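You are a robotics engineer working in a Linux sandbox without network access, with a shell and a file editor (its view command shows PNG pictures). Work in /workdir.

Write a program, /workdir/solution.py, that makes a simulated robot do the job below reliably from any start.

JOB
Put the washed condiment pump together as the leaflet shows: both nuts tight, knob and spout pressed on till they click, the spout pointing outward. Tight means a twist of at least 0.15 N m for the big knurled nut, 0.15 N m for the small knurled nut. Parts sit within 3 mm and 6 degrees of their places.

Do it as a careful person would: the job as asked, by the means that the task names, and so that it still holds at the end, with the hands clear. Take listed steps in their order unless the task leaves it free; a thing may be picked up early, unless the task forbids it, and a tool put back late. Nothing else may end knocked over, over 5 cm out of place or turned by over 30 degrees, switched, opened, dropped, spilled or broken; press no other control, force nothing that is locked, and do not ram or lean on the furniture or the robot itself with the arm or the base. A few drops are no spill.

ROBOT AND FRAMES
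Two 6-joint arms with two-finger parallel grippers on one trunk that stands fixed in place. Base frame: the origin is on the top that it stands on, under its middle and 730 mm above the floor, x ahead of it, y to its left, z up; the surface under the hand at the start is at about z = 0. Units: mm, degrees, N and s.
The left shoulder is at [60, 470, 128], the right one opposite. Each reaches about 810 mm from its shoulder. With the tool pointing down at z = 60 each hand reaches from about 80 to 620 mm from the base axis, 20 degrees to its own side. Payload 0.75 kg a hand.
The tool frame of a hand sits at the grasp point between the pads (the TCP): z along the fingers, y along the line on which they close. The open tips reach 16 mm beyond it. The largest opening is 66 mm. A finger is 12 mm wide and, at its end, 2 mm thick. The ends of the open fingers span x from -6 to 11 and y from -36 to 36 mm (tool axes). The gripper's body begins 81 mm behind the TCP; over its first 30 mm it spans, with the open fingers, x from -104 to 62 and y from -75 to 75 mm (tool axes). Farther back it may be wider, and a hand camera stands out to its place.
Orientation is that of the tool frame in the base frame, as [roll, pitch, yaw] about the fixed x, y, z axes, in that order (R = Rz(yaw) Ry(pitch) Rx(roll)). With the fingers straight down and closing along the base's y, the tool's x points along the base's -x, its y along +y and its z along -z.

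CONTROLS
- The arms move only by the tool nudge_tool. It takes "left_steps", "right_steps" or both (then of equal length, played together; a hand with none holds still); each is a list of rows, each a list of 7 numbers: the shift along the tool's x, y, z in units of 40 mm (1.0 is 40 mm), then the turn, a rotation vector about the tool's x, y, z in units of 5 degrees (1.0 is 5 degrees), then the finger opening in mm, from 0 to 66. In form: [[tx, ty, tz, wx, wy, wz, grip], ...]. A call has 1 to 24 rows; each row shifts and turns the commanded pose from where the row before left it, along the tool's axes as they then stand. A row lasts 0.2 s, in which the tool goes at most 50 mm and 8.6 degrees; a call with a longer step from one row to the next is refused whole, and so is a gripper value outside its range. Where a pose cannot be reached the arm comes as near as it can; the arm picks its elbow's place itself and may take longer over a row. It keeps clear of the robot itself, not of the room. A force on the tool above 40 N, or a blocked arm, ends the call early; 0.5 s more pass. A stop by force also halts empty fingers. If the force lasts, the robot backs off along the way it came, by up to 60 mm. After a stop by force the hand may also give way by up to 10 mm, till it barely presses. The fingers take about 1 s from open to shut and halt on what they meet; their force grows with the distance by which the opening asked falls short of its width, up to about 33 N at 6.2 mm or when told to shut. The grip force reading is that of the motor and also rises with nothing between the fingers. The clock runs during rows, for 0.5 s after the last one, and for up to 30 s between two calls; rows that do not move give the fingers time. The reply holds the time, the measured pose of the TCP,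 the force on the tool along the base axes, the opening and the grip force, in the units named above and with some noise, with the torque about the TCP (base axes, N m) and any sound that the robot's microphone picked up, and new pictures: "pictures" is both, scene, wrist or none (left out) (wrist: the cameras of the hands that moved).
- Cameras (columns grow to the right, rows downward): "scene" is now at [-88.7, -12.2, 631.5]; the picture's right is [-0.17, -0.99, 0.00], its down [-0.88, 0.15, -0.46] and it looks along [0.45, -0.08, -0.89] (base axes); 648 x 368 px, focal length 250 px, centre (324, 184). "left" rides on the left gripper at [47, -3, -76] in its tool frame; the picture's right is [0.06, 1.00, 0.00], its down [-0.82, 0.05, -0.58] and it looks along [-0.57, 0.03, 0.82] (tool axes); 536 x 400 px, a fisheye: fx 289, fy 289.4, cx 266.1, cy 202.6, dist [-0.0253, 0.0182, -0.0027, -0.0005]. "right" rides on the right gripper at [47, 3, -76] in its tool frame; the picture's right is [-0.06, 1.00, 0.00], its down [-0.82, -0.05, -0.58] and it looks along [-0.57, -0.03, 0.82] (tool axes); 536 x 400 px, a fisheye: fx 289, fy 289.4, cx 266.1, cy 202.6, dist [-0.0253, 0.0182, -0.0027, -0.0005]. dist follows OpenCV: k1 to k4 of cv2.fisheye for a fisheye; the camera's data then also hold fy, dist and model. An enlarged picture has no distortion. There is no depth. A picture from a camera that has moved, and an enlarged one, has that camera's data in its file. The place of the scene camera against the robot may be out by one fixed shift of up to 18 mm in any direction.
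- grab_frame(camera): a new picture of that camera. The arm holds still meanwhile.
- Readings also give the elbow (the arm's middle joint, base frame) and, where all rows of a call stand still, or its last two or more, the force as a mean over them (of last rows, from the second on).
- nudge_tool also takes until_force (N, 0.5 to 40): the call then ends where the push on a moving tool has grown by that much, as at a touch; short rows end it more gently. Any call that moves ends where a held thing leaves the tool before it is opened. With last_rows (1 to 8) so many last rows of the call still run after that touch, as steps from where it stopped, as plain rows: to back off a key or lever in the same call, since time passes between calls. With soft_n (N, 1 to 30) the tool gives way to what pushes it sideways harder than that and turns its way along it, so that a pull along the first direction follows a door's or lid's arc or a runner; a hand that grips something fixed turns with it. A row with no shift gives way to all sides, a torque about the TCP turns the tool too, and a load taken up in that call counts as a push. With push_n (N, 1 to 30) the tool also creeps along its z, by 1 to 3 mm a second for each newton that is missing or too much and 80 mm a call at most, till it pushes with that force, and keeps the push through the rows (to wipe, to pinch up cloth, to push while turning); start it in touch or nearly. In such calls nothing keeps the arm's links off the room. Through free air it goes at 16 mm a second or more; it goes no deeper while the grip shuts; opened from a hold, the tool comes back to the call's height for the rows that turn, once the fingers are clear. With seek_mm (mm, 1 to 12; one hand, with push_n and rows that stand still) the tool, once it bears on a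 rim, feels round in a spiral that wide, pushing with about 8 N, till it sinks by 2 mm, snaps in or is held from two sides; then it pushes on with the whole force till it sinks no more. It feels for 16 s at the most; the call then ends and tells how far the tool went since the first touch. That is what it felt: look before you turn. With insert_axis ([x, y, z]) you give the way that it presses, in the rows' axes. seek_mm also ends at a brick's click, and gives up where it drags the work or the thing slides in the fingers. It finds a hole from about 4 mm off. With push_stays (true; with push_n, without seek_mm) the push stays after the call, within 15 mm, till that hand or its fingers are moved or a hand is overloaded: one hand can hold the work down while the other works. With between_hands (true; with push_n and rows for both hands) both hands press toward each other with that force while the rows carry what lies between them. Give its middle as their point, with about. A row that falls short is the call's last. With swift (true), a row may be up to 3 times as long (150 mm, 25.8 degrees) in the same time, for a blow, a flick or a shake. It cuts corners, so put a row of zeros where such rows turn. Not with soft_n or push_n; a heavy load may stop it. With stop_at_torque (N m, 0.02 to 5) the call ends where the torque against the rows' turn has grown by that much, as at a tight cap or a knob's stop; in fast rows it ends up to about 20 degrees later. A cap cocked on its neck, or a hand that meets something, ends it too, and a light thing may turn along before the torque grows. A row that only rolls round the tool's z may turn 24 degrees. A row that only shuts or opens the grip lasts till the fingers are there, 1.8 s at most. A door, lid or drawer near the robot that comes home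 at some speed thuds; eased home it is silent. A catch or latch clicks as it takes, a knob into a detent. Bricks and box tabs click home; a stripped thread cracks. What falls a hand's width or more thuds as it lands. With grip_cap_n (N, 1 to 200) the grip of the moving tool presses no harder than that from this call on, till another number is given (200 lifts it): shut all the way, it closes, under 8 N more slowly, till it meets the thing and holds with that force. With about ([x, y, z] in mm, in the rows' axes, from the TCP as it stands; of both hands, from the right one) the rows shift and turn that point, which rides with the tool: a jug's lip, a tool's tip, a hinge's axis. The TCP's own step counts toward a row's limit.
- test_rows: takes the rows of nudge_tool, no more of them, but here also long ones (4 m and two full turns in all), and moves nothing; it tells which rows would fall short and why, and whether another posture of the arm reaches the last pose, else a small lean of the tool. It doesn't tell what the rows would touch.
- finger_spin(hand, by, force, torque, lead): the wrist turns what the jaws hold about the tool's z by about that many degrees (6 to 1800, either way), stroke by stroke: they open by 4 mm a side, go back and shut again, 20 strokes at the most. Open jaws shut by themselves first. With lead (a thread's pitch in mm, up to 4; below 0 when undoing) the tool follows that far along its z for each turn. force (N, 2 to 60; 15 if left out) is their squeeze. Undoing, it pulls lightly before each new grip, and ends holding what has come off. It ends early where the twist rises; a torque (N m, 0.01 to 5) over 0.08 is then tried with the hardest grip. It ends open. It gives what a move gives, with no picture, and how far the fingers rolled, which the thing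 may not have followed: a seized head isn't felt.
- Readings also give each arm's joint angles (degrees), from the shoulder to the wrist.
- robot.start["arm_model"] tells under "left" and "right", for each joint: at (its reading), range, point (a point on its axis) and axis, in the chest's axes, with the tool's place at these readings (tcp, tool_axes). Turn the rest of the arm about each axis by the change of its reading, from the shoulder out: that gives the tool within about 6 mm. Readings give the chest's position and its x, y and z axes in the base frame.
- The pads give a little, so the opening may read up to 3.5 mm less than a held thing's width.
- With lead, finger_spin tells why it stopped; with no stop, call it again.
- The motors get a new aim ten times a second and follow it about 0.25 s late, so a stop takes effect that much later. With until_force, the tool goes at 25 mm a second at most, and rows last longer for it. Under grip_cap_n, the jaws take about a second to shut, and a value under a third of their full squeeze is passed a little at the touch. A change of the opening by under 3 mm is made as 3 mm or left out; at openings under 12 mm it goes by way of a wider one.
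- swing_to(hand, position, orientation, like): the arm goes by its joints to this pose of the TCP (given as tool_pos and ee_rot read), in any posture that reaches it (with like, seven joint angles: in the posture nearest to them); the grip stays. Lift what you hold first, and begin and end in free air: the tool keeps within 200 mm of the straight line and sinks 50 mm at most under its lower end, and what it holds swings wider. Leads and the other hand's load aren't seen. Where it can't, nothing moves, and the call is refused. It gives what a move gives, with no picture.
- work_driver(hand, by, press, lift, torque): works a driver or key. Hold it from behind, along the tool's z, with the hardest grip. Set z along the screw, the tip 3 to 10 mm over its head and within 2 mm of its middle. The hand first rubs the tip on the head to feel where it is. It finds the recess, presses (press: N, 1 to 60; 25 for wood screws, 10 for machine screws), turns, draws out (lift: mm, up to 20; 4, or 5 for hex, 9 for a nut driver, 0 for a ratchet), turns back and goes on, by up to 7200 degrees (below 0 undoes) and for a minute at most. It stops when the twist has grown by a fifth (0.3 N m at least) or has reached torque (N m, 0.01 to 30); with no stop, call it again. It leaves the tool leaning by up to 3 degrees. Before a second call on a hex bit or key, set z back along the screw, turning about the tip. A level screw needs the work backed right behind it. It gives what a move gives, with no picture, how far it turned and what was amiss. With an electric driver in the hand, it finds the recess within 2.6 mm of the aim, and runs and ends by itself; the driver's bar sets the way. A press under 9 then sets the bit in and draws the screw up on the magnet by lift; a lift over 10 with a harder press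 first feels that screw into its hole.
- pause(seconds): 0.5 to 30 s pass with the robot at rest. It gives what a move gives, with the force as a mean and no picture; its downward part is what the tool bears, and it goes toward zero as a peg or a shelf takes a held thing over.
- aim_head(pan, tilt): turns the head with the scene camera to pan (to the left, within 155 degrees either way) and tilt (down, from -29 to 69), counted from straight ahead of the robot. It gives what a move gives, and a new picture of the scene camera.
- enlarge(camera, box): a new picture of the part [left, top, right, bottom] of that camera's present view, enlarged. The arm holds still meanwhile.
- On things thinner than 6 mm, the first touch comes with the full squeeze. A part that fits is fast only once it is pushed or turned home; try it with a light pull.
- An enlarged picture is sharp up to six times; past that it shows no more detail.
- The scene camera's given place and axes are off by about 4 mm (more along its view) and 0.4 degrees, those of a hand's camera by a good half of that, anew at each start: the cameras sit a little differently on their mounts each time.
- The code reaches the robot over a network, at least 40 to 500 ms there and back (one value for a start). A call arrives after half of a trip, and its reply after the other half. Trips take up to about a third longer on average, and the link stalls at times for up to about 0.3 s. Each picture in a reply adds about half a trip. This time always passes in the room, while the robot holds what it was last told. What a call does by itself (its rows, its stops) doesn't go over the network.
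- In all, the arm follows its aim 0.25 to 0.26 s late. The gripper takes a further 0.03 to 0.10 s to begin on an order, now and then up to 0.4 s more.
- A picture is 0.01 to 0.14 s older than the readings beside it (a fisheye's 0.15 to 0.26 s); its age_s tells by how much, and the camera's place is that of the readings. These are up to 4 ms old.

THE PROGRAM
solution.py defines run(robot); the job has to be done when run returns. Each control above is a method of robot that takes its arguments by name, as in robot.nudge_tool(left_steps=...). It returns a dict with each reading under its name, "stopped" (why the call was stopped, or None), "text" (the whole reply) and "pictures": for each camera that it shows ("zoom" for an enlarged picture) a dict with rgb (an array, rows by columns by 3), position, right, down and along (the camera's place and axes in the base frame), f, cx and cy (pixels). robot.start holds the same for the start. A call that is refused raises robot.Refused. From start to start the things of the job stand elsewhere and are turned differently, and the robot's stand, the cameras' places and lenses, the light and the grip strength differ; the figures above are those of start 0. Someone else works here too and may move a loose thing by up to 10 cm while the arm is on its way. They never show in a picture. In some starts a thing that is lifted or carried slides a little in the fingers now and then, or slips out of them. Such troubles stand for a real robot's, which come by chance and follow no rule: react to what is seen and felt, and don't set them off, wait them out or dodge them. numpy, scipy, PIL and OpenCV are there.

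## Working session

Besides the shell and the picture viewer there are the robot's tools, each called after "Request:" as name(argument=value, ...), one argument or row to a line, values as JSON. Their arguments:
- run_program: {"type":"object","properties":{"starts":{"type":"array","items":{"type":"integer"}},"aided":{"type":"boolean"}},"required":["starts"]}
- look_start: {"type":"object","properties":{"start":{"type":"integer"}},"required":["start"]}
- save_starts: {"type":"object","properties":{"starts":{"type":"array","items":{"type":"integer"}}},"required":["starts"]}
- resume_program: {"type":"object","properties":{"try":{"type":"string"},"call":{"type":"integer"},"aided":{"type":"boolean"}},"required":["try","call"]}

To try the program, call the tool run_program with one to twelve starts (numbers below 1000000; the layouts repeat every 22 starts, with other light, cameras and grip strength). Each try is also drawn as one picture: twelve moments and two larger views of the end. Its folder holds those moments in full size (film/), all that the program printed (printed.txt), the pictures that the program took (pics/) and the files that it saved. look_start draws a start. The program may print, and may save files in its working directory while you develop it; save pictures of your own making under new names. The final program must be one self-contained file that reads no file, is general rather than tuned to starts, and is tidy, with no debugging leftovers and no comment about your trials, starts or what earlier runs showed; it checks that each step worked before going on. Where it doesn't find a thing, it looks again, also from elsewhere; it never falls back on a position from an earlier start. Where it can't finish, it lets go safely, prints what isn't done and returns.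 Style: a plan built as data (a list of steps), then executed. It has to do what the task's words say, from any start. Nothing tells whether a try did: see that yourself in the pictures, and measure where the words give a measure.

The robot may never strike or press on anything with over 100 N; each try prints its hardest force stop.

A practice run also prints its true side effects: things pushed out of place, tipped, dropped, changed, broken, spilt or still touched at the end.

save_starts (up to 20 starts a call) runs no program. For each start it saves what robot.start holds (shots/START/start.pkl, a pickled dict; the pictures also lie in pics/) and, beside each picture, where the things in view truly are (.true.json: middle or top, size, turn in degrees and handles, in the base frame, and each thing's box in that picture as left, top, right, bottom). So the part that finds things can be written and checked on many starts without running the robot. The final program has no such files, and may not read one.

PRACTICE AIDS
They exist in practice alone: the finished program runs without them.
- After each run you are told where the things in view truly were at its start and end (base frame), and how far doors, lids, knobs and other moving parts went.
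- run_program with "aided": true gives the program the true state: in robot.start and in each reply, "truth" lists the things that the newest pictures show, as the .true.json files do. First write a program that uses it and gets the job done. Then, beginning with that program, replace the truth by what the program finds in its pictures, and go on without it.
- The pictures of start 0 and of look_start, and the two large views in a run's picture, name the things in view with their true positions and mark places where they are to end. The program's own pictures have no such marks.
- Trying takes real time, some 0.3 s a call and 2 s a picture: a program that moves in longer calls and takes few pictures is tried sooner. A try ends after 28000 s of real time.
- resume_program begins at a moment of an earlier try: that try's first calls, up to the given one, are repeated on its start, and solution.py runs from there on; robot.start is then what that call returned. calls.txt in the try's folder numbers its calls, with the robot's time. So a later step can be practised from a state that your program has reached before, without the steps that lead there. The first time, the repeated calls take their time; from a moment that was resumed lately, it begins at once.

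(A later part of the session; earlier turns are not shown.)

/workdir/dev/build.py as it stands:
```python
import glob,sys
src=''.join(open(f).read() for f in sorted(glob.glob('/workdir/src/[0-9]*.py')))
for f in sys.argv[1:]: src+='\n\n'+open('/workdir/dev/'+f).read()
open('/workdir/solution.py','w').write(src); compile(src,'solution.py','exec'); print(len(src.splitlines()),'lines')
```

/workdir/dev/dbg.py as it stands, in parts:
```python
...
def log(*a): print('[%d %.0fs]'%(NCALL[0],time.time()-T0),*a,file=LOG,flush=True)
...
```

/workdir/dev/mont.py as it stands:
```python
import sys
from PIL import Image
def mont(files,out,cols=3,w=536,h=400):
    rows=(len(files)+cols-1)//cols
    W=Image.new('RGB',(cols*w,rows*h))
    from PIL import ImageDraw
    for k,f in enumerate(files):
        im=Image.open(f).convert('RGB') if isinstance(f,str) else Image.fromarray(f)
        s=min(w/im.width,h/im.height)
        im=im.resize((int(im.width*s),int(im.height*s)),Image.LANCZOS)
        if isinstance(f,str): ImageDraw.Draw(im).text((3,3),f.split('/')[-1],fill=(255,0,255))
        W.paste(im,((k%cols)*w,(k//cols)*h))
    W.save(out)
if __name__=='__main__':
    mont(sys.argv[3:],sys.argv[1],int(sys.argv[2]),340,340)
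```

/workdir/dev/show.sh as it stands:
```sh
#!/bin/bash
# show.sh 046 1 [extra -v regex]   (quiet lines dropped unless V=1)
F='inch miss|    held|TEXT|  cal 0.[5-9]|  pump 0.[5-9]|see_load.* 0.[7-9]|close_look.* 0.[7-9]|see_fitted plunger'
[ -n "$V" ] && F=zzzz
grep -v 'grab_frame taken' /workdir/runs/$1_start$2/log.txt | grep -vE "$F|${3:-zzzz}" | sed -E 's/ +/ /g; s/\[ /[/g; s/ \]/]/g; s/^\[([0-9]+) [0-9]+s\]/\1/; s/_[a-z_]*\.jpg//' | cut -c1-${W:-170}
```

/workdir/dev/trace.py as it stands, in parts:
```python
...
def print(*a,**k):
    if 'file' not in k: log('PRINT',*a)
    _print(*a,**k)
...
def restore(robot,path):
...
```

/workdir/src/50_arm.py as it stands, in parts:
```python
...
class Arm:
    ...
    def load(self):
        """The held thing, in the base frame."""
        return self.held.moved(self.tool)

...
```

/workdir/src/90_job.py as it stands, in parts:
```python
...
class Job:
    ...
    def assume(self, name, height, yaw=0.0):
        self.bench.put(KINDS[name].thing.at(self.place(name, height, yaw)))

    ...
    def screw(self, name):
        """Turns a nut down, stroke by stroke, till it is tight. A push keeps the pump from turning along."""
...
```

```bash
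cd /workdir; cat dev/pics.sh; dev/pics.sh 053 18 2 35 36 37 39
```

```text
#!/bin/bash
# pics.sh 046 1 cols k...
cd /workdir/runs/$1_start$2; c=$3; shift; shift; shift; f=""; for k in "$@"; do f="$f $(ls d$(printf %03d $k)_*.jpg)"; done; python /workdir/dev/mont.py /workdir/pics/a.png $c $f
```

View /workdir/pics/a.png

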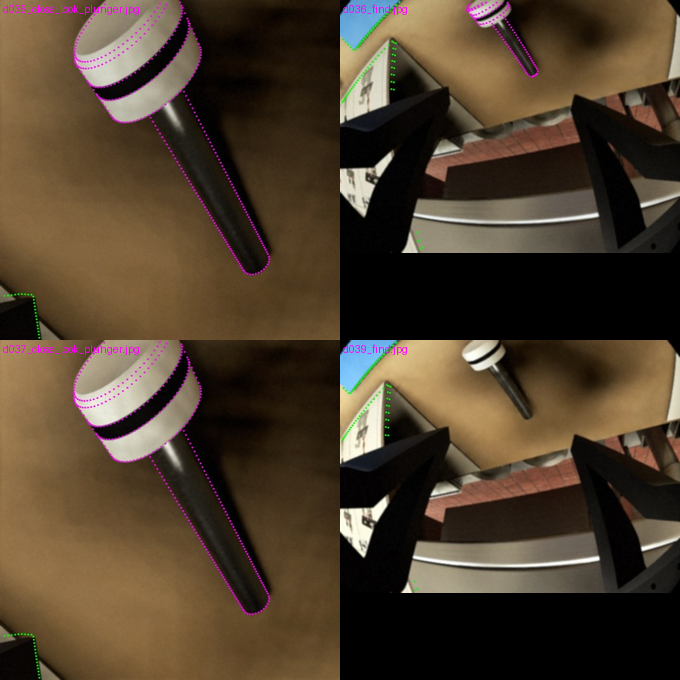

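View /workdir/runs/053_start14/film.png

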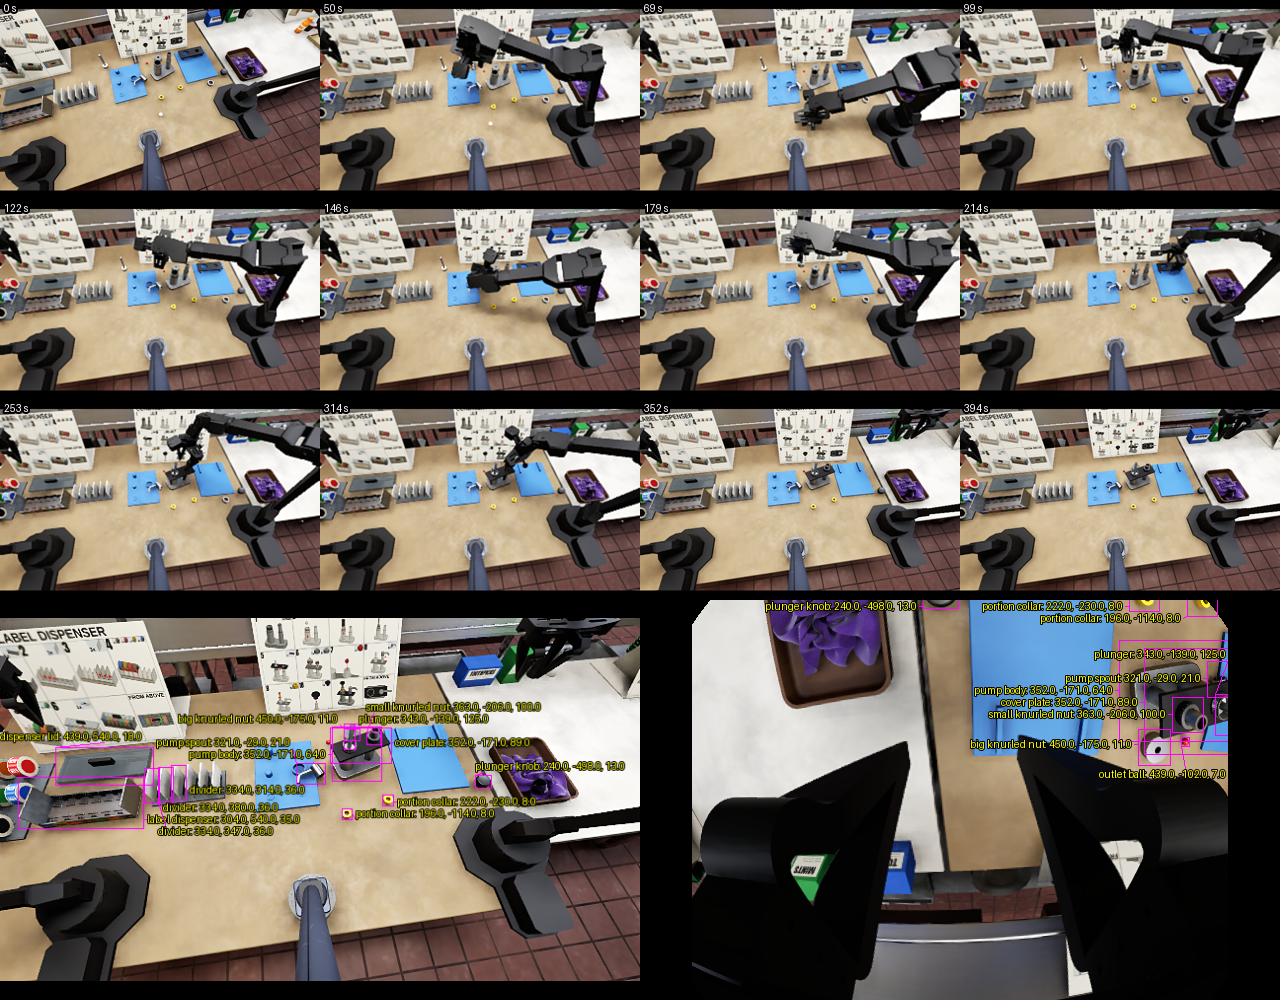

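```bash
cd /workdir; cat src/60_bench.py src/70_search.py
```

```text
# ---------------------------------------------------------------------------
# What is on the bench, and how much room it leaves to a hand.
# ---------------------------------------------------------------------------

BOARD_TOP, RAIL_TOP = 8.0, 20.0


class Bench:
    """things: all that has been found, by name. fitted: the parts that are in the pump.
    doubted: things that are no longer where they were last seen. clutter: points that stand for
    whatever else is on the table."""

    def __init__(self):
        self.things = {}
        self.fitted = ["body"]
        self.doubted = set()
        self.clutter = np.zeros((0, 3))

    @property
    def pump(self):
        return [self.things[name] for name in self.fitted if name in self.things]

    def others(self, *names):
        return [thing for name, thing in self.things.items() if name not in names]

    def lost(self, names):
        return [name for name in names if name in self.doubted or name not in self.things]

    def in_pump(self, place):
        """The pose of a part that sits at this place in the body's frame."""
        return self.things["body"].T @ frame(place)

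    def kind(self, name):
        """What to look for under a name: the body comes with all that is in it."""
        if name != "body" or len(self.pump) < 2:
            return KINDS[name]
        back = inverse(self.things[name].T)
        return KINDS[name]._replace(thing=Thing(name, [thing.moved(back) for thing in self.pump]))

    def without(self, names):
        other = copy.copy(self)
        other.things = {thing.name: thing for thing in self.others(*names, *self.fitted * ("body" in names))}
        return other

    def put(self, thing):
        """Notes where a thing has been found."""
        if thing.name == "body" and self.pump:
            self.move_pump(thing.T @ inverse(self.things["body"].T))
        else:
            self.things[thing.name] = thing
        self.doubted.discard(thing.name)

    def move_pump(self, move):
        for thing in self.pump:
            self.things[thing.name] = thing.moved(move)

    def floor(self, points, margin=0.0, rails=False):
        """The height of the table or of a board under points."""
        height = np.zeros(points.shape[:-1])
        for board in (self.things[name] for name in BOARDS if name in self.things):
            for slab in board.shapes if rails else board.shapes[:1]:
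                if isinstance(slab, Slab):
                    height[slab.covers(apply(inverse(board.T), points), margin)] = slab.high
        return height

    def uneven(self, point, radius):
        """Whether a board's edge runs near a point."""
        return bool(np.ptp(self.floor(point + circle(radius, 10)[0] * radius)))

    def collides(self, thing):
        """Whether a thing would reach well into another."""
        rivals = self.others(*BOARDS) if thing.name in PARTS else self.others()
        pairs = [pair for other in rivals for pair in itertools.permutations((thing, other))]
        return any(a.contains(b.beads()).mean() > 0.08 for a, b in pairs)

    def beads(self, *but):
        """Points on all that rises above the floor."""
        clouds = [self.clutter] + [thing.beads() for thing in (POLE, FOOT, ARM_BASE)]
        for thing in self.others(*but):
            cloud = thing.beads()
            clouds.append(cloud[cloud[:, 2] > BOARD_TOP + 1] if thing.name in BOARDS else cloud)
        return np.concatenate(clouds)


def distance_to(hull, points):
    return (points @ hull.normals.T - hull.offsets).max(1).min(initial=100.0)


def hand_room(T, opening, beads):
    """How far the points lie from the fingers and from the rest of the hand, beyond what each needs."""
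    points = apply(inverse(T), beads)
    points = points[(np.abs(points - (-20, 0, -95)) < (130, 115, 150)).all(1)]
    points[:, 1] = np.abs(points[:, 1])
    behind = points[points[:, 2] < -40]
    return min(distance_to(jaws(opening).shapes[0], points) - 2, *(distance_to(part, behind) - 7 for part in HAND))


def floor_room(T, opening, bench):
    """The same for the floor, and for many poses at once."""
    rooms = []
    for shapes, need in ((jaws(opening).shapes, 1.5), (HAND, 7)):
        corners = np.concatenate([shape.corners for shape in shapes])
        points = corners @ np.swapaxes(T[..., :3, :3], -1, -2) + T[..., None, :3, 3]
        rooms.append((points[..., 2] - bench.floor(points, 1.5)).min(-1) - need)
    return np.minimum(*rooms)


def forearm_room(arm, q, tree):
    elbow, wrist = arm.chain.skeleton(q + arm.errors[:6])[0][[2, 4]]
    return tree.query(np.linspace(elbow, wrist, 10))[0].min() - 45


# ---------------------------------------------------------------------------
# Finding things whose places are not known.
# ---------------------------------------------------------------------------

WORK_AREA = Slab(np.array(oblong(700, 960)) + (350, -150), -1, 0)
SQUAT = ("knob", "big nut", "small nut", "first collar", "second collar")
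Candidate = namedtuple("Candidate", "evidence score thing")


def oddity(thing):
    """What is held against a squat part that does not stand on its foot."""
    return min(angle_between(thing.axis, Z) / 300, 0.15) * (thing.name in SQUAT)


def widened(mask, pixels):
    return cv2.distanceTransform((~mask).astype(np.uint8), cv2.DIST_L2, 5) <= pixels


def opened(mask, pixels):
    """What is left of a mask where discs of this radius fit into it."""
    return widened(~widened(~mask, pixels), pixels)


def expanses(mask, pixels):
    """The pieces of a mask that are larger than a square of this side."""
    labels = ndimage.label(mask)[0]
    return mask & (np.bincount(labels.ravel()) > pixels ** 2)[labels]


def paint(view, things, grow=0):
    """The mask of the things in a view."""
    mask = np.zeros(view.image.shape[:2], np.uint8)
    for thing in things:
        for shape in thing.shapes:
            points = apply(thing.T, shape.beads())
            pixels = view.project(points[(points - view.eye) @ view.T[:3, 2] > 5])
            if len(pixels) > 2:
                cv2.fillConvexPoly(mask, cv2.convexHull(np.round(pixels).astype(np.int32)), 1)
    return widened(mask > 0, grow) if grow else mask > 0


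def tones(view, table):
    """Masks of the colours, which are judged against that of the table."""
    logs = np.log(np.maximum(view.image, 0) + 6)
    red, green, blue = np.moveaxis(logs - np.median(logs[table], axis=0), 2, 0)
    warm, cool, light = red - green, blue - green, (red + green + blue) / 3
    return {"red": (warm > 0.4) & (light > -1.1),
            "yellow": (cool < -0.35) & (warm < 0.15) & (light > -0.9),
            "blue": (warm < -0.38) & (cool > 0.3),
            "white": (cool > 0.1) & (warm > -0.33) & (light > -0.05),
            "black": (light < -0.5) & (cool > 0.03) & (warm > -0.4),
            "table": (warm > -0.08) & (warm < 0.3) & (cool < 0.1) & (cool > -0.45) & (light > -1.3) & (light < 0.3)}


class Search:
    """Looks through one view. It tries each kind of thing, in each way that it may lie, at the places
    where the view shows its colour, or edges that nothing known accounts for."""

    def __init__(self, view, bench, hiders):
        self.view, self.bench, self.hiders = view, bench, list(hiders)
        width, height = view.size.astype(int)
        pixels = np.dstack(np.meshgrid(np.arange(0, width, 2), np.arange(0, height, 2)))
        ground = view.on_level(pixels.reshape(-1, 2), 0).reshape(*pixels.shape[:2], 3)
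        area = WORK_AREA.covers(ground)
        self.area = cv2.resize(area.astype(np.uint8), (width, height)) > 0
        self.scale = view.scale(np.median(ground[area], axis=0))
        self.area &= ~paint(view, hiders, self.px(4))
        bare = self.area & ~paint(view, bench.others())
        self.tones = tones(view, bare if bare.any() else self.area)
        self.plain = self.tones["table"] | self.tones["blue"] | expanses(self.tones["white"], self.px(80))
        kinds = np.argmax([self.tones[tone] for tone in ("table", "blue", "red", "yellow")] + [~self.plain], axis=0)
        borders = cv2.morphologyEx(kinds.astype(np.uint8), cv2.MORPH_GRADIENT, np.ones((5, 5), np.uint8)) > 0
        view.emphasis, view.fields = np.where(borders, 1, 0.5).astype(np.float32), {}
        view.field(1.5)
        self.edges = view.fields[0]

    def px(self, mm):
        return max(1, round(mm * self.scale))

    def explain(self):
        """Takes the edges of all known things out of the view's edge field."""
        known = self.bench.others()
        taken = np.zeros(self.area.shape, np.uint8)
        for pixel in np.round(self.view.outline(known, self.hiders, 2.0)[1]).astype(int):
            cv2.circle(taken, pixel.tolist(), self.px(1.6), 1, -1)
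        self.view.fields = {0: self.edges * (1 - taken[..., None])}
        plain = self.plain | paint(self.view, self.bench.others(*BOARDS), self.px(2))
        self.odd = self.area & ~plain
        self.enclosed = self.odd & ~opened(~(plain & self.area), self.px(60))

    def share(self, mask, pixels):
        """Which of the places in the picture lie on a mask."""
        return self.view.sample(pixels, mask.view(np.uint8)) > 0

    def peaks(self, image, mm, least):
        """Where a picture, blurred by so much, is highest all round."""
        shrink = max(1, self.px(mm) // 3)
        image = cv2.resize(image.astype(np.float32), None, None, 1 / shrink, 1 / shrink, cv2.INTER_AREA)
        image = cv2.GaussianBlur(image, (0, 0), self.px(mm) / shrink, borderType=cv2.BORDER_CONSTANT)
        rows, columns = np.nonzero((image > least) & (image == ndimage.maximum_filter(image, 7)))
        spots = []
        for spot in np.c_[columns, rows][np.argsort(-image[rows, columns])] * shrink + shrink // 2:
            if all(norm(spot - other) > self.px(2.5 * mm) for other in spots):
                spots.append(spot)
        return spots

    def spots(self, kind):
        radius, tone = kind.thing.radius, kind.tone
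        if kind.thing.name not in PARTS:
            return self.peaks(self.tones[tone], 0.25 * radius, 0.5)
        odd = self.enclosed
        spots = self.peaks(odd & self.tones[tone] if tone else odd, max(3, radius / 5), 0.3 if radius > 70 else 0.12)
        ring = circle(1, 0.2)[0][:, :2] * self.px(radius + 15)
        return [spot for spot in spots if self.share(odd, spot + ring).mean() < 0.6]

    def grounded(self, thing):
        """The thing moved along its line of sight till it rests on the table, a board or a rail."""
        ray = unit(thing.middle - self.view.eye)
        for height in (0, BOARD_TOP, RAIL_TOP):
            thing = thing.at(shifted(thing.T, ray * (height - thing.beads()[:, 2].min()) / ray[2]))
            beads = thing.beads()
            if (beads[:, 2] > self.bench.floor(beads, -1.5, rails=True) - 3.5).all():
                break
        return thing

    def slid(self, thing, shift):
        """The thing moved on its level, so that it shifts by so much in the picture."""
        goal = self.view.on_level(self.view.project(thing.middle) + shift, thing.middle[2])[0]
        return thing.at(shifted(thing.T, goal - thing.middle))

    def guesses(self, kind, spot):
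        """Ways to lay a thing's outline near a spot in the picture, roughly; the best first."""
        view, guesses = self.view, []
        for R in kind.rests + kind.leaning * self.bench.uneven(view.on_level(spot, 10)[0], kind.thing.radius + 8):
            thing = resting(kind.thing, R, 0 * Z)
            thing = thing.at(shifted(thing.T, view.on_level(spot, thing.middle[2])[0] * (1, 1, 0)))
            scale = view.scale(thing.middle)
            _, pixels, normals = view.outline([thing], (), np.clip(thing.radius / 10, 3, 12) * scale)
            if len(pixels) >= 8:
                reach = 6 + thing.radius * (0.9 if thing.name == "plunger" else 0.5)
                scores, shifts = view.slide(pixels, normals, reach * scale, max(1.5, round(2 * self.scale)))
                best = np.unravel_index(np.argmax(scores), scores.shape)
                guesses.append((scores[best] - oddity(thing), self.slid(thing, shifts[best])))
        return sorted(guesses, key=lambda guess: -guess[0])

    def refined(self, thing):
        hiders = self.hiders + self.bench.others(*BOARDS)
        tilt = 0.05 if thing.name not in PARTS[2:] or abs(thing.axis[2]) > 0.9999 else 5
        for reaches in ((4, 3, 2), (2, 1.5)):
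            thing = self.grounded(thing) if thing.name in PARTS else thing
            thing = self.slid(thing, self.view.best_shift([thing], self.px(2), hiders)[0])
            doubt = spread(3, 3, 0.05, tilt, tilt, 5)
            thing = thing.moved(fit([thing], self.view, thing.middle, doubt, None, hiders, reaches).move)
        if thing.name in PARTS:
            thing = self.grounded(thing)
            depth = np.r_[unit(thing.middle - self.view.eye), 0 * Z] * self.bench.uneven(thing.middle, thing.radius + 8)
            thing.doubt = spread(1, 1, 2 * (tilt > 1), 1.5 * tilt, 1.5 * tilt, 3) + 25 * np.outer(depth, depth)
        return thing

    def weigh(self, thing):
        """How well a thing shows where it is put: its score, and that summed along its outline."""
        view, tone = self.view, KINDS[thing.name].tone
        hiders = self.hiders + self.bench.others(*BOARDS)
        _, pixels, normals = view.outline([thing], hiders, 3.0)
        if thing.name in BOARDS and len(pixels):
            bare = np.any([self.share(self.plain, pixels + side * normals) for side in (-3, 3)], axis=0)
            pixels, normals = pixels[bare], normals[bare]
        in_area = WORK_AREA.covers(thing.T[:3, 3], 300 * (thing.name in LEAFLETS))
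        whole = len(thing.edges(view.eye, 3.0 / view.scale(thing.T[:3, 3]))[0]) * (thing.name in PARTS)
        if len(pixels) < max(10, 0.5 * whole) or not in_area or self.bench.collides(thing):
            return Candidate(0, 0, thing)
        score = (view.sample(pixels, view.field(1.5)) * doubled(normals)).sum(1).mean()
        middle = pixels.mean(0)
        if tone:
            inside = paint(view, [thing]) & ~paint(view, hiders)
            score *= min(1, 0.3 + 1.5 * self.tones[tone][inside].sum() / max(inside.sum(), 1))
        if thing.name in PARTS:
            rim = pixels[ConvexHull(pixels, qhull_options="QJ").vertices]
            score *= min(1, 1.2 - 0.7 * self.share(self.odd, rim + self.px(3) * unit(rim - middle)).mean())
        return Candidate((score - oddity(thing) - 0.15) * len(pixels), score, thing)

    def find(self, kinds, sure):
        """Puts those things of these kinds that show on the bench, the plainest first, and returns them."""
        self.explain()
        trials, drawn, found = [], {}, []
        for kind in kinds:
            name, shapes = kind.thing.name, id(kind.thing.shapes)
            if shapes not in drawn:
                spots = self.spots(kind)
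                guesses = [guess for spot in spots for guess in self.guesses(kind, spot)[:max(3, 15 // len(spots))]]
                guesses.sort(key=lambda guess: -guess[0])
                drawn[shapes] = [self.refined(thing) for score, thing in guesses[:15] if score > 0.15]
                if name in BOARDS:
                    drawn[shapes] += [thing.at(thing.T @ frame(R=turn(180 * Z))) for thing in drawn[shapes]]
            trials += [thing.named(name) for thing in drawn[shapes]]
        while candidates := [candidate for candidate in map(self.weigh, trials) if candidate.score > sure]:
            best = max(candidates, key=lambda candidate: candidate.evidence).thing
            found.append(best)
            self.bench.things[best.name] = best
            self.explain()
            trials = [candidate.thing for candidate in candidates if candidate.thing.name != best.name]
        self.view.fields = {0: self.edges}
        return found

    def clutter(self):
        """Points that fill the space where large unknown things may stand."""
        solid = ~opened(~expanses(opened(self.odd, self.px(5)), self.px(60)), self.px(6))
        corners = WORK_AREA.corners
        ground = np.array(list(itertools.product(*map(np.arange, corners.min(0)[:2], corners.max(0)[:2], (8, 8)), [0])))
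        points = []
        for height in range(0, 80, 8):
            ground = ground[self.share(solid, self.view.project(ground + height * Z))] if len(ground) else ground
            points.append(ground + height * Z)
        return np.concatenate(points[1:])


def mosaic(link, scene):
    """The middle of the scene camera's picture, put together from nine enlarged ones."""
    width, height, rows, tiles = 162, 92, [], []
    for top in 40 + height * np.arange(3):
        rows.append([])
        for left in 110 + width * np.arange(3):
            box = [int(edge) for edge in (left, top, left + width, top + height)]
            tiles.append(link("enlarge", camera="scene", box=box)["pictures"]["zoom"])
            whole = scene["rgb"][top:top + height, left:left + width].astype(float)
            small = cv2.resize(tiles[-1]["rgb"], (width, height), interpolation=cv2.INTER_AREA)
            fair = (whole.max(2) < 240) & (whole.min(2) > 30)
            gain = np.median(whole[fair] / np.maximum(small[fair], 1), axis=0) if fair.any() else 1
            rows[-1].append(np.clip(tiles[-1]["rgb"] * gain, 0, 255))
    return {**tiles[0], "rgb": np.vstack([np.hstack(row) for row in rows])}


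def locate_camera(view):
    """Sets the scene camera's pose right by the robot's own stand."""
    trials = []
    for rise in (-12, -4, 4, 12):
        view.T = shifted(view.told, rise * Z)
        view.T = inverse(sight(STAND, view, view.eye, spread(10, 10, 6, 0.3, 0.3, 0.3), UPRIGHTS).move) @ view.T
        trials.append((view.agreement(STAND, UPRIGHTS), view.T))
    view.T = max(trials, key=lambda trial: trial[0])[1]
```

```bash
cd /workdir; cat src/75_eyes.py; ls runs/053_start14/*.pkl | grep state; cat dev/p10.py; dev/pics.sh 053 14 2 66 68 79 85
```

```text
# ---------------------------------------------------------------------------
# Keeping the bench up to date by what the cameras show.
# ---------------------------------------------------------------------------

FAINT, SURE, PLAIN = 0.3, 0.5, 0.7
SIDE_ON = 0.45


def level(T):
    """The pose stood upright on the table."""
    return frame(T[:3, 3] * (1, 1, 0), turn(Z * bearing(T[:3, 0])))


def carried(old, new):
    """The motion from one pose of a part to another, less the spin where that is of no account."""
    if old.name in UNSYMMETRIC:
        return new.T @ inverse(old.T)
    return shifted(about(old.middle, turn_onto(old.axis, new.axis)), new.middle - old.middle)


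def along_axes(R, shifts, turns):
    """A doubt with these scatters along and round the axes of R."""
    both = block_diag(R, R)
    return both @ spread(*shifts, *turns) @ both.T


def refit(thing, view, pivot, doubt, hiders, anew=False):
    """The thing where the view shows it, and how well it shows. Where it shows poorly, the doubt is
    widened. A spring has to be tried in several spins."""
    spring, trials = thing.name == "spring", []
    loose = np.r_[0 * Z, thing.axis] * (10 if spring else 0)
    for factor, handicap in ((1, 0), (9, 0.08)):
        for spin in range(0, 360, 40) if spring and (anew or handicap) else (0,):
            spun = thing.moved(about(thing.middle, turn(thing.axis * spin)))
            found = sight([spun], view, pivot, factor * doubt + thing.doubt + np.outer(loose, loose), hiders)
            seen = spun.moved(found.move)
            trials.append((seen, view.agreement([seen], hiders), handicap))
        seen, score, _ = max(trials, key=lambda trial: trial[1] - trial[2])
        if score > SURE + 0.1:
            break
    seen.doubt = thing.doubt / 3
    return seen, score


def is_red(view, ball):
    red, green, _ = view.sample(view.project(ball.middle + circle(4, 2)[0] * 4)).mean(0)
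    return red > 1.7 * green


class Eyes:
    def __init__(self, link, bench):
        self.link, self.bench, self.head = link, bench, None

    @staticmethod
    def hiders(arm):
        return [arm.fingers] + ([] if arm.held is None else [arm.load])

    def overview(self):
        """The scene camera's picture of the bench: whole, and enlarged."""
        picture = self.link("aim_head", pan=-8, tilt=62)["pictures"]["scene"]
        view = View(picture, self.head)
        if self.head is None:
            locate_camera(view)
            self.head = view.T
        return view, View(mosaic(self.link, picture), self.head)

    def survey(self):
        """Finds all that the scene camera shows, the large and plain things first."""
        whole, enlarged = self.overview()
        Search(whole, self.bench, UPRIGHTS + STAND).find([KINDS[name] for name in LEAFLETS], 0.35)
        search = Search(enlarged, self.bench, UPRIGHTS + STAND)
        for names, sure in ((BOARDS, 0.35), (PARTS[:1], 0.35), (PARTS[1:9], 0.6), (PARTS[1:], 0.35)):
            search.find([KINDS[name] for name in self.bench.lost(names)], sure)
        self.bench.clutter = search.clutter()

    def search(self, view, hiders, names, sure):
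        """Those of the named things that a view shows, wherever they were thought to be."""
        search = Search(view, self.bench.without(names), hiders + UPRIGHTS + STAND)
        return search.find([self.bench.kind(name) for name in names], sure)

    def review(self, view, hiders, wanted=(), sure=0.5):
        """Looks for the wanted things, and for any loose part that does not show where it should."""
        bench, names = self.bench, list(wanted)
        for thing in bench.others(*wanted, *bench.fitted, *BOARDS, *LEAFLETS):
            before = hiders + UPRIGHTS + bench.others(thing.name, *BOARDS)
            shown = len(view.outline([thing], before)[0]) * 4 / view.scale(thing.middle)
            if thing.name in bench.doubted or (shown > 4 * thing.radius and view.best_shift([thing], 5, before)[1] < 0.3):
                names.append(thing.name)
        for thing in self.search(view, hiders, names, sure) if names else ():
            bench.put(thing)

    def take_bearings(self, arm):
        """Sets the arm's idea of its pose right by all that is known on the bench. Returns the picture."""
        view = arm.view()
        arm.calibrate(view, self.bench.others("spring", *self.bench.doubted), self.hiders(arm))
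        return view

    def close_look(self, arm, thing, mm):
        """A loose part as it shows within a few times mm of where it is put, and how well."""
        tilt = 0.3 if abs(thing.axis[2]) > 0.9995 else 2 * mm
        doubt = spread(mm, mm, 0.6 + 0.1 * tilt, tilt, tilt, 1.5 * mm)
        hiders = [arm.fingers] + self.bench.others(thing.name)
        return refit(thing, arm.view(thing.beads()), thing.middle, doubt, hiders, mm > 1)

    def see(self, arm, name, mm, whole=None):
        """Finds a loose part again. If it shows poorly or lies oddly, the whole picture is searched
        for a better match."""
        trials = [self.close_look(arm, self.bench.things[name], mm)]
        if whole and (trials[0][1] < PLAIN or oddity(trials[0][0]) > 0.02):
            trials += [self.close_look(arm, rival, mm) for rival in self.search(whole, [arm.fingers], [name], 0.3)]
        seen, score = max(trials, key=lambda trial: trial[1] - oddity(trial[0]) / 3)
        if score < FAINT + 0.08:
            self.bench.doubted.add(name)
            raise Setback(f"the {name} is not where it was")
        self.bench.put(seen)
        return seen

    def see_load(self, arm, view=None, fresh=False):
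        """Finds how a part sits in the fingers: it may have slid up or down, or swung round the pads."""
        load, tool = arm.load, arm.tool
        doubt = along_axes(tool[:3, :3], (0.3, 1.0 if fresh else 0.3, 0.3), (1.0, 2.0, 1.0)) + spread(0, 0, 1.5, 0, 0, 0)
        pivot, view = apply(tool, PINCH), view or arm.view(load.beads())

        def moved(slide, swing):
            thing = load.moved(shifted(about(pivot, turn(tool[:3, 1] * swing)), -slide * Z))
            handicap = 0.06 * bool(slide or swing) + 0.007 * (slide + abs(swing))
            return *refit(thing, view, pivot, doubt, [arm.fingers] + self.bench.pump), handicap

        trials = [moved(0, 0)]
        sure, plain = (SURE - 0.08, SURE) if load.name == "spring" else (SURE, PLAIN)
        if trials[0][1] < plain:
            trials += [moved(*way) for way in itertools.product((0, 3.5, 7), (0, -9, 9, -20, 20)) if any(way)]
        seen, score, _ = max(trials, key=lambda trial: trial[1] - trial[2])
        if score >= sure:
            arm.held = seen.moved(inverse(tool))
        elif fresh or trials[0][1] < FAINT:
            raise Setback(f"the {load.name} has shifted in the fingers")

    def see_touching(self, arm, view, lead, height):
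        """The same for a part whose point lead is known to bear on a rim at this height. That tells
        how far off it is, unless it is seen from the side."""
        load = arm.load
        point = apply(load.T, lead)
        ray = unit(point - view.eye)
        if ray[2] > -SIDE_ON or abs(height - point[2]) > 2.5:
            return
        load = load.at(shifted(load.T, ray * (height - point[2]) / ray[2]))
        doubt = spread(1, 1, 0.1, 0, 0, 0) + along_axes(arm.tool[:3, :3], 0 * Z, (0.3, 0.5, 0.3))
        seen, score = refit(load, view, apply(load.T, lead), doubt, [arm.fingers] + self.bench.pump)
        if score >= SURE:
            arm.held = seen.moved(inverse(arm.tool))

    def see_pump(self, arm, mm=1.0):
        """Finds the pump again, by all in it but the plunger, which may lean. Returns the picture,
        which also shows the arm's load."""
        bench, hiders = self.bench, self.hiders(arm)
        body = bench.things["body"]
        view = arm.view(np.concatenate([thing.beads() for thing in bench.pump + hiders[1:]]))
        back = level(body.T) @ inverse(body.T)
        things = [thing.moved(back) for thing in bench.pump if thing.name != "plunger"]
        hiders += [thing for thing in bench.pump if thing.name == "plunger"]
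        pivot = min(apply(level(body.T), [BARREL + 100 * Z, RISER + 100 * Z]), key=lambda post: norm(post - arm.tool[:3, 3]))

        def within(mm, yaw):
            spun = about(pivot, turn(Z * yaw))
            found = sight([thing.moved(spun) for thing in things], view, pivot, spread(mm, mm, 0.5, 0.2, 0.2, 0.7 * mm), hiders)
            return found._replace(move=found.move @ spun)

        found = within(mm, 0)
        if found.share < 0.58:
            wider = max((within(3 * mm, yaw) for yaw in range(-9, 10, 3)), key=lambda other: other.share)
            found = wider if wider.share > found.share + 0.08 else found
        if found.share >= 0.35:
            bench.move_pump(found.move @ back)
        elif found.count > 100:
            bench.doubted.add("body")
            raise Setback("the pump is not where it was")
        if found.share >= 0.5 and "cover plate" in bench.fitted:
            self.see_plate(arm, view)
        return view

    def see_plate(self, arm, view):
        """Finds where the cover plate lies, within the play of its holes."""
        self.see_fitted(arm, view, "cover plate", spread(0.2, 0.2, 0.01, 0.01, 0.01, 0.4))
        plate, middle = self.bench.things["cover plate"], self.bench.in_pump(85 * Z)
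        play = norm(apply(plate.T, [BARREL, RISER]) - apply(middle, [BARREL, RISER]), axis=1).max()
        self.bench.put(plate.at(between(middle, plate.T, 1 / max(play, 1))))

    def shows_in_barrel(self, view, thing, mm):
        """How well a part shows in the barrel or through its mouth."""
        lid = Thing("lid", [Slab(oblong(200, 200), 106, 107, holes=[(0, 0, 15.3)])], self.bench.in_pump(BARREL))
        return refit(thing, view, thing.middle, spread(mm, mm, mm, 0.1, 0.1, 0.1), [lid], True)[1]

    def see_fitted(self, arm, view, name, doubt):
        """Finds how a part stands in the pump. Tells whether it shows."""
        thing, hiders = self.bench.things[name], self.hiders(arm) + self.bench.others(name)
        spins = [thing.at(thing.T @ frame(R=turn(Z * yaw))) for yaw in (range(-60, 61, 2) if name == "spout" else (0,))]
        spins.sort(key=lambda spun: -view.agreement([spun], hiders, 3))
        seen, score = max((refit(spun, view, spun.T[:3, 3], doubt, hiders) for spun in spins[:5]), key=lambda trial: trial[1])
        if score >= SURE:
            self.bench.things[name] = seen
        return score >= SURE
runs/053_start14/state_0.pkl
runs/053_start14/state_1.pkl
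runs/053_start14/state_2.pkl
runs/053_start14/state_3.pkl
runs/053_start14/state_4.pkl
runs/053_start14/state_5.pkl
runs/053_start14/state_r162.pkl
runs/053_start14/state_r198.pkl
runs/053_start14/state_r213.pkl
runs/053_start14/state_r217.pkl
runs/053_start14/state_r220.pkl
runs/053_start14/state_r222.pkl
def run(robot):
    J=Job(robot); H=J.hands; arm=H.main
    for a in H.arms: H.wake(a)
    rng=np.random.default_rng(0); out=[]
    while len(out)<420:
        if len(out)%2: p=vec(60,-470,0)+heading(rng.uniform(-30,110))*rng.uniform(120,280)
        else: p=heading(rng.uniform(-110,70))*rng.uniform(70,200)
        p[2]=20
        T=frame(p,turn(Z*rng.uniform(0,360))@turn(Y*rng.uniform(-55,55))@DOWN)
        far=shifted(backed(T,100),40*Z)
        path=arm.line(arm.postures(far),T) if np.isfinite(arm.postures(far)).all() else None
        if path is None or strain(path[-1])>6: continue
        q0=arm.q; q1=arm.postures(far)
        poses=[arm.chain.pose(q) for q in np.linspace(q0,q1,7)[1:]]+[backed(T,d) for d in range(100,-1,-10)]
        rows=[]; A=arm.aim
        for P in poses:
            s=inverse(A)@P; A=P; rows.append([*(s[:3,3]/40),*(rotvec_of(s[:3,:3])/5),50.])
        try: r=robot.test_rows(right_steps=[[float(v) for v in r] for r in rows]); txt=r['text']
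        except robot.Refused as e: txt='REFUSED '+str(e); r={}
        if len(out)<1: log(r)
        out.append((poses,txt))
    pickle.dump((out,arm.chain.__dict__),open('out.pkl','wb'))
```

View /workdir/pics/a.png

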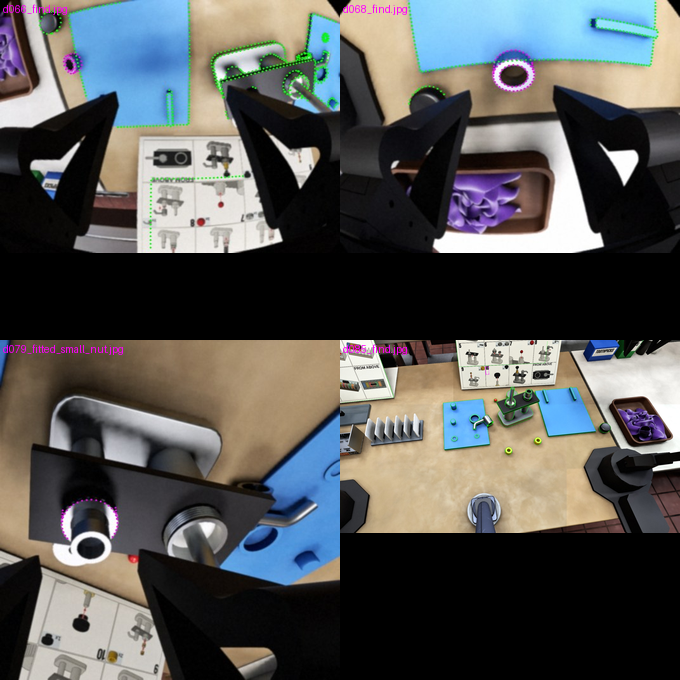

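```bash
cd /workdir; cat > dev/p11.py <<'E'
def run(robot):
    J=restore(robot,'053_start14/state_r198.pkl')
    J.bench.fitted.append('small nut'); J.assume('small nut',93.5)
    try: J.screw('small nut')
    except Setback as e: log('SETBACK',e)
E
python dev/build.py dbg.py trace.py p11.py; cat dev/det.py; ls shots | wc -l; ls shots | tr '\n' ' '
```

```text
2613 lines
from lib import *
NM={'pump body':'body','big knurled nut':'big nut','small knurled nut':'small nut','plunger knob':'knob','pump spout':'spout'}
def detect(s):
    sc,zs,tr=survey_rec(s); V=View(sc); locate_camera(V); M=View(mosaic_of(sc,zs),V.T); B=Bench(); ts=[time.time()]
    S=Search(V,B,UPRIGHTS+STAND); S.find([KINDS[n] for n in LEAFLETS],.35); S=Search(M,B,UPRIGHTS+STAND)
    for names in ((BOARDS,.4),(['body'],.4),(PARTS[1:9],.6),(PARTS[1:],.35)): S.find([KINDS[n] for n in B.lost(names[0])],names[1]); ts.append(time.time())
    return B,M,S,tr,np.diff(ts)
def report(s,B,M,tr,dt):
    out=[]; CT=pickle.load(open('/workdir/dev/camT.pkl','rb'))
    for n in KINDS:
        c=[o for o in tr if NM.get(o['name'],o['name'])==('portion collar' if 'collar' in n else 'leaflet' if 'leaflet' in n else n)]
        if n not in B.things: out.append(n+' MISSING'+('' if c else '(no truth)')); continue
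        t=B.things[n]
        if not c: continue
        o=min(c,key=lambda o:norm(t.middle-o['centre'])); d=t.middle-o['centre']; tl=angle_between(t.axis,Z); dtl=abs(tl-o['tilt'])
        if n in REVERSIBLE: dtl=min(dtl,abs(180-tl-o['tilt']))
        if 'ball' in n or 'leaflet' in n: dtl=0
        a=M.agreement([t],B.others(n,*BOARDS))
        if 'leaflet' in n:
            a=M.agreement([t],B.others(n,*BOARDS))
            if t.T[1,3]<200 and a<.55: out.append('leaflet %s %.2f'%(t.T[:3,3].round(0),a))
            continue
        if norm(d)>4.5 or dtl>5 or a<.42: out.append('%s %s tilt %.0f/%d a%.2f'%(n,d.round(0),tl,o['tilt'],a))
    print(s,dt.round(0),'; '.join(out),flush=True)
def one(s):
    B,M,S,tr,dt=detect(s); report(s,B,M,tr,dt)
    im=draw(M,B.others(),UPRIGHTS,1,spacing=5); C=S.clutter()
    for c,p in zip(C,M.project(C*(1,1,0))): cv2.circle(im,(int(p[0]),int(p[1])),3,(0,int(255-3*c[2]),int(3*c[2])),-1)
    Image.fromarray(im).save(f'/workdir/pics/det{s}.jpg',quality=85)
    pickle.dump({n:t.T for n,t in B.things.items()},open(f'/workdir/pics/det{s}.pkl','wb'))
if __name__=='__main__':
    from multiprocessing import Pool
    L=[int(a) for a in sys.argv[1:]] or range(20)
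    with Pool(2) as p: p.map(one,L,1)
20
0 1 10 11 12 13 14 15 16 17 18 19 2 3 4 5 6 7 8 9 
```

Request:
resume_program(
  try="053_start14",
  call=198,
  aided=true,
)

```text
start 14: the program ran to its end; ended at 569 s after 85 calls; force stops 0; side effects: none; picture: runs/054_start14/film.png
truly, at the start (base frame, mm): pump body middle [352.0, -171.0, 64.0], turned -74.0 degrees; inlet ball middle [109.0, -83.0, 10.0], turned -116.0 degrees; outlet ball middle [439.0, -102.0, 7.0], turned 166.0 degrees; spring middle [483.0, -42.0, 14.0], turned 90.0 degrees; plunger middle [489.0, 135.0, 49.0], turned 158.0 degrees; cover plate middle [425.0, -376.0, 24.0], turned -91.0 degrees; portion collar middle [222.0, -230.0, 8.0], turned 27.0 degrees; portion collar middle [196.0, -114.0, 8.0], turned -66.0 degrees; big knurled nut middle [450.0, -175.0, 11.0], turned 77.0 degrees; small knurled nut middle [200.0, -398.0, 7.0], turned -147.0 degrees; plunger knob middle [240.0, -498.0, 13.0], turned 178.0 degrees; pump spout middle [321.0, -29.0, 21.0], turned 117.0 degrees; divider middle [334.0, 380.0, 36.0], turned -90.0 degrees; dispenser lid middle [439.0, 540.0, 18.0], turned -90.0 degrees; divider middle [334.0, 347.0, 36.0], turned -90.0 degrees; label dispenser middle [304.0, 540.0, 35.0], turned -90.0 degrees
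truly, at the end (base frame, mm): pump body middle [352.0, -171.0, 64.0], turned -74.0 degrees; outlet ball middle [439.0, -102.0, 7.0], turned 166.0 degrees; spring middle [342.0, -138.0, 47.0], turned -59.0 degrees; plunger middle [343.0, -139.0, 125.0], turned 54.0 degrees; cover plate middle [353.0, -171.0, 89.0], turned -74.0 degrees; portion collar middle [222.0, -230.0, 8.0], turned 27.0 degrees; portion collar middle [196.0, -114.0, 8.0], turned -66.0 degrees; big knurled nut middle [450.0, -175.0, 11.0], turned 77.0 degrees; small knurled nut middle [362.0, -206.0, 100.0], turned 61.0 degrees; plunger knob middle [240.0, -498.0, 13.0], turned 178.0 degrees; pump spout middle [321.0, -29.0, 21.0], turned 117.0 degrees; drying board middle [351.0, -374.0, 10.0], turned -91.0 degrees; leaflet middle [603.0, -177.0, 133.0], turned -93.0 degrees; peg board middle [344.0, 35.0, 16.0], turned -90.0 degrees; divider middle [334.0, 380.0, 36.0], turned -90.0 degrees; label dispenser middle [304.0, 540.0, 35.0], turned -90.0 degrees
```

```bash
cd /workdir; W=220 dev/show.sh 054 14 'glide miss' | head -90; cat shots/14/pics/*scene.true.json | python -c "
import json,sys
for o in json.load(sys.stdin): 
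    if 'nut' in o['name'] or 'leaf' in o['name']: print(o)"
```

```text
199 go right [40. 10. 94. 2. 76. 97.] miss [0.88 -0.3 0.49 -0.02 -0.11 -0.03] lag [0.09 -0.81 -0.57 -0.04 0.09 0.1]
204 roll -237 False j6 -139.5 [-0.03 0.15 0.04] [0.4 0. -0.4]
206 grip 0 31.4 32.7
206 MISFIT small nut [-0. -0. 0.5 -0. -0. 0.] body [349.97 -170.61] -72.0
207 bear 8 [0.01 0.01 -0.12 -0.02 0.02 0.1] [-1.5 -0.9 1.6]
209 roll 280 False j6 139.7 [-0.13 0.02 0.11] [2.3 1.7 8.1]
211 grip 43 43.2 0.0
212 roll -280 False j6 -139.7 [-0.02 0.11 -0.01] [1. 2.1 0.3]
215 grip 0 31.4 33.1
215 MISFIT small nut [0. 0. 0. 0. -0. -0.] body [350.78 -170.83] -73.4
216 bear 8 [-0.09 0.09 -0.1 -0. 0.01 0.01] [-0.4 -0.6 4.8]
218 roll 280 False j6 139.8 [-0.06 0.08 0.08] [2.5 1.8 3.8]
220 grip 43 42.9 0.1
221 roll -280 False j6 -139.8 [-0.09 0.17 0.01] [2.4 1.6 0.5]
224 grip 0 31.7 33.1
224 MISFIT small nut [0. 0. 0. 0. 0. -0.] body [350.14 -170.86] -73.5
225 bear 8 [-0.08 0.08 -0.09 -0.02 -0.01 -0.03] [-0.6 -2. 4.5]
227 roll 280 False j6 140.1 [0.01 -0.09 0.06] [0.2 0.7 4.3]
229 grip 43 42.6 0.0
230 roll -280 False j6 -139.9 [-0.05 0.16 0.01] [2.3 2.4 1.1]
233 grip 0 31.7 33.1
233 MISFIT small nut [-0. 0. 0. -0. 0. 0.] body [349.71 -170.95] -72.8
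234 bear 8 [-0.08 0.01 -0.11 0.02 -0.01 -0.1] [-0.4 -1.4 4.8]
236 roll 280 False j6 139.5 [-0.05 0.06 0.06] [1.4 0.3 3.8]
238 grip 43 42.9 0.1
239 roll -280 False j6 -139.7 [-0.08 0.15 -0.01] [1.6 0.8 0.6]
242 grip 0 31.0 33.1
242 MISFIT small nut [-0. 0. 0. -0. 0. -0.] body [350.37 -170.73] -73.8
243 bear 8 [0.01 -0.01 0. -0.02 -0.02 -0.04] [0.6 -0.9 4.5]
245 roll 280 False j6 139.7 [0.01 0.02 0.05] [2.5 0.8 7.5]
247 grip 43 42.9 0.2
248 roll -280 False j6 -140.2 [-0.09 0.12 -0.05] [2.1 2.4 0.4]
251 grip 0 31.7 33.3
251 MISFIT small nut [0. 0. 0. -0. 0. -0.] body [350.75 -170.05] -74.4
252 bear 8 [0.3 0.21 -0.11 0.06 -0.11 0.01] [-0.2 -0.3 3.8]
254 roll 280 False j6 139.4 [0.05 -0.16 0.05] [2.1 1.5 4.9]
256 grip 43 42.6 0.0
257 roll -279 False j6 -139.8 [-0.03 0.1 0.01] [-0.3 0.8 -0.2]
260 grip 0 32.0 33.3
260 MISFIT small nut [0. -0. -0. 0. -0. -0.] body [351.09 -170.5] -74.4
261 bear 8 [-0.03 0.02 -0.12 0.01 -0.06 0.07] [0. -0.7 4.4]
263 roll 280 False j6 139.8 [-0.1 0.07 0.09] [1.3 1.3 6.6]
265 grip 43 42.9 0.0
266 roll -280 False j6 -140.2 [0.03 -0.11 0.01] [0.7 0. -1.3]
269 grip 0 31.4 33.0
269 MISFIT small nut [-0. -0. 0. -0. -0. 0.] body [349.45 -170.71] -72.8
270 bear 8 [-0.1 0.1 -0.01 0.03 0.03 -0.01] [-0.5 -1. 2.7]
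272 roll 280 False j6 139.2 [0.03 -0.04 0.08] [-0.2 0.7 7.4]
274 grip 43 42.9 0.1
275 roll -280 False j6 -139.6 [0.15 -0.13 0.05] [-1.3 -1.1 -1.6]
278 grip 0 31.4 33.2
278 MISFIT small nut [0. 0. 0. -0. 0. 0.] body [349.81 -170.82] -73.3
279 bear 8 [-0.01 0.01 -0.19 -0.02 -0. -0.04] [-3.5 -2.6 2.8]
281 roll 280 False j6 139.8 [0.17 -0.16 0.07] [-0.9 -0.7 4.8]
283 grip 43 42.9 0.0
283 SETBACK the small nut does not get tightTraceback (most recent call last):
  File "<string>", line 4, in <module>
    if 'nut' in o['name'] or 'leaf' in o['name']: print(o)
                ~^^^^^^^^
TypeError: string indices must be integers, not 'str'
```

```bash
cd /workdir; cat > solution.py <<'E'
def run(robot):
    r=robot.grab_frame(camera='right')
    t=r['truth']
    t=t if isinstance(t,list) else t.get('things',t)
    print([o for o in t if 'small' in str(o)] if isinstance(t,list) else t)
    robot.enlarge(camera='right',box=[215,60,335,170])
E
python - <<'E'
import json
d=json.load(open('/workdir/shots/14/pics/000_scene.true.json')); print(type(d), list(d)[:5] if isinstance(d,dict) else '')
for k,v in d.items():
    if isinstance(v,list):
        for o in v:
            if 'nut' in str(o): print(o)
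E
```

```text
<class 'dict'> ['time_s', 'things']
{'name': 'big knurled nut', 'centre': [450.0, -175.0, 11.0], 'size': [47.0, 47.0, 21.0], 'yaw': 77.0, 'tilt': 0, 'foot_top_z': [0.0, 21.0], 'box': [312, 92, 328, 107]}
{'name': 'small knurled nut', 'centre': [200.0, -398.0, 7.0], 'size': [33.0, 33.0, 14.0], 'yaw': -147.0, 'tilt': 0, 'foot_top_z': [0.0, 14.0], 'box': [419, 144, 433, 157]}
```

Request:
resume_program(
  try="053_start14",
  call=167,
  aided=true,
)

```text
start 14: the program ran to its end; ended at 290 s after 2 calls; force stops 0; side effects: none; picture: runs/055_start14/film.png
truly, at the start (base frame, mm): pump body middle [352.0, -171.0, 64.0], turned -74.0 degrees; inlet ball middle [109.0, -83.0, 10.0], turned -116.0 degrees; outlet ball middle [439.0, -102.0, 7.0], turned 166.0 degrees; spring middle [483.0, -42.0, 14.0], turned 90.0 degrees; plunger middle [489.0, 135.0, 49.0], turned 158.0 degrees; cover plate middle [425.0, -376.0, 24.0], turned -91.0 degrees; portion collar middle [222.0, -230.0, 8.0], turned 27.0 degrees; portion collar middle [196.0, -114.0, 8.0], turned -66.0 degrees; big knurled nut middle [450.0, -175.0, 11.0], turned 77.0 degrees; small knurled nut middle [200.0, -398.0, 7.0], turned -147.0 degrees; plunger knob middle [240.0, -498.0, 13.0], turned 178.0 degrees; pump spout middle [321.0, -29.0, 21.0], turned 117.0 degrees; divider middle [334.0, 380.0, 36.0], turned -90.0 degrees; dispenser lid middle [439.0, 540.0, 18.0], turned -90.0 degrees; divider middle [334.0, 347.0, 36.0], turned -90.0 degrees; label dispenser middle [304.0, 540.0, 35.0], turned -90.0 degrees
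truly, at the end (base frame, mm): pump body middle [352.0, -171.0, 64.0], turned -74.0 degrees; spring middle [342.0, -138.0, 47.0], turned -59.0 degrees; plunger middle [343.0, -139.0, 125.0], turned 54.0 degrees; cover plate middle [352.0, -171.0, 89.0], turned -74.0 degrees; portion collar middle [222.0, -230.0, 8.0], turned 27.0 degrees; portion collar middle [196.0, -114.0, 8.0], turned -66.0 degrees; big knurled nut middle [450.0, -175.0, 11.0], turned 77.0 degrees; small knurled nut middle [322.0, -476.0, 13.0], turned -75.0 degrees; plunger knob middle [240.0, -498.0, 13.0], turned 178.0 degrees; pump spout middle [321.0, -29.0, 21.0], turned 117.0 degrees; drying board middle [351.0, -374.0, 10.0], turned -91.0 degrees; linen basket middle [254.0, -642.0, 18.0], turned -90.0 degrees; purple napkin middle [235.0, -642.0, 23.0], its own corners [[262.0, -601.0, 5.0], [318.0, -693.0, 6.0], [168.0, -674.0, 5.0], [195.0, -590.0, 53.0]], 17% lying open; divider middle [334.0, 380.0, 36.0], turned -90.0 degrees; label dispenser middle [304.0, 540.0, 35.0], turned -90.0 degrees; divider middle [334.0, 347.0, 36.0], turned -90.0 degrees
[{'name': 'small knurled nut', 'centre': [322.0, -476.0, 13.0], 'size': [33.0, 33.0, 14.0], 'yaw': -75.0, 'tilt': 157, 'foot_top_z': [-2.0, 27.0]}]
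```

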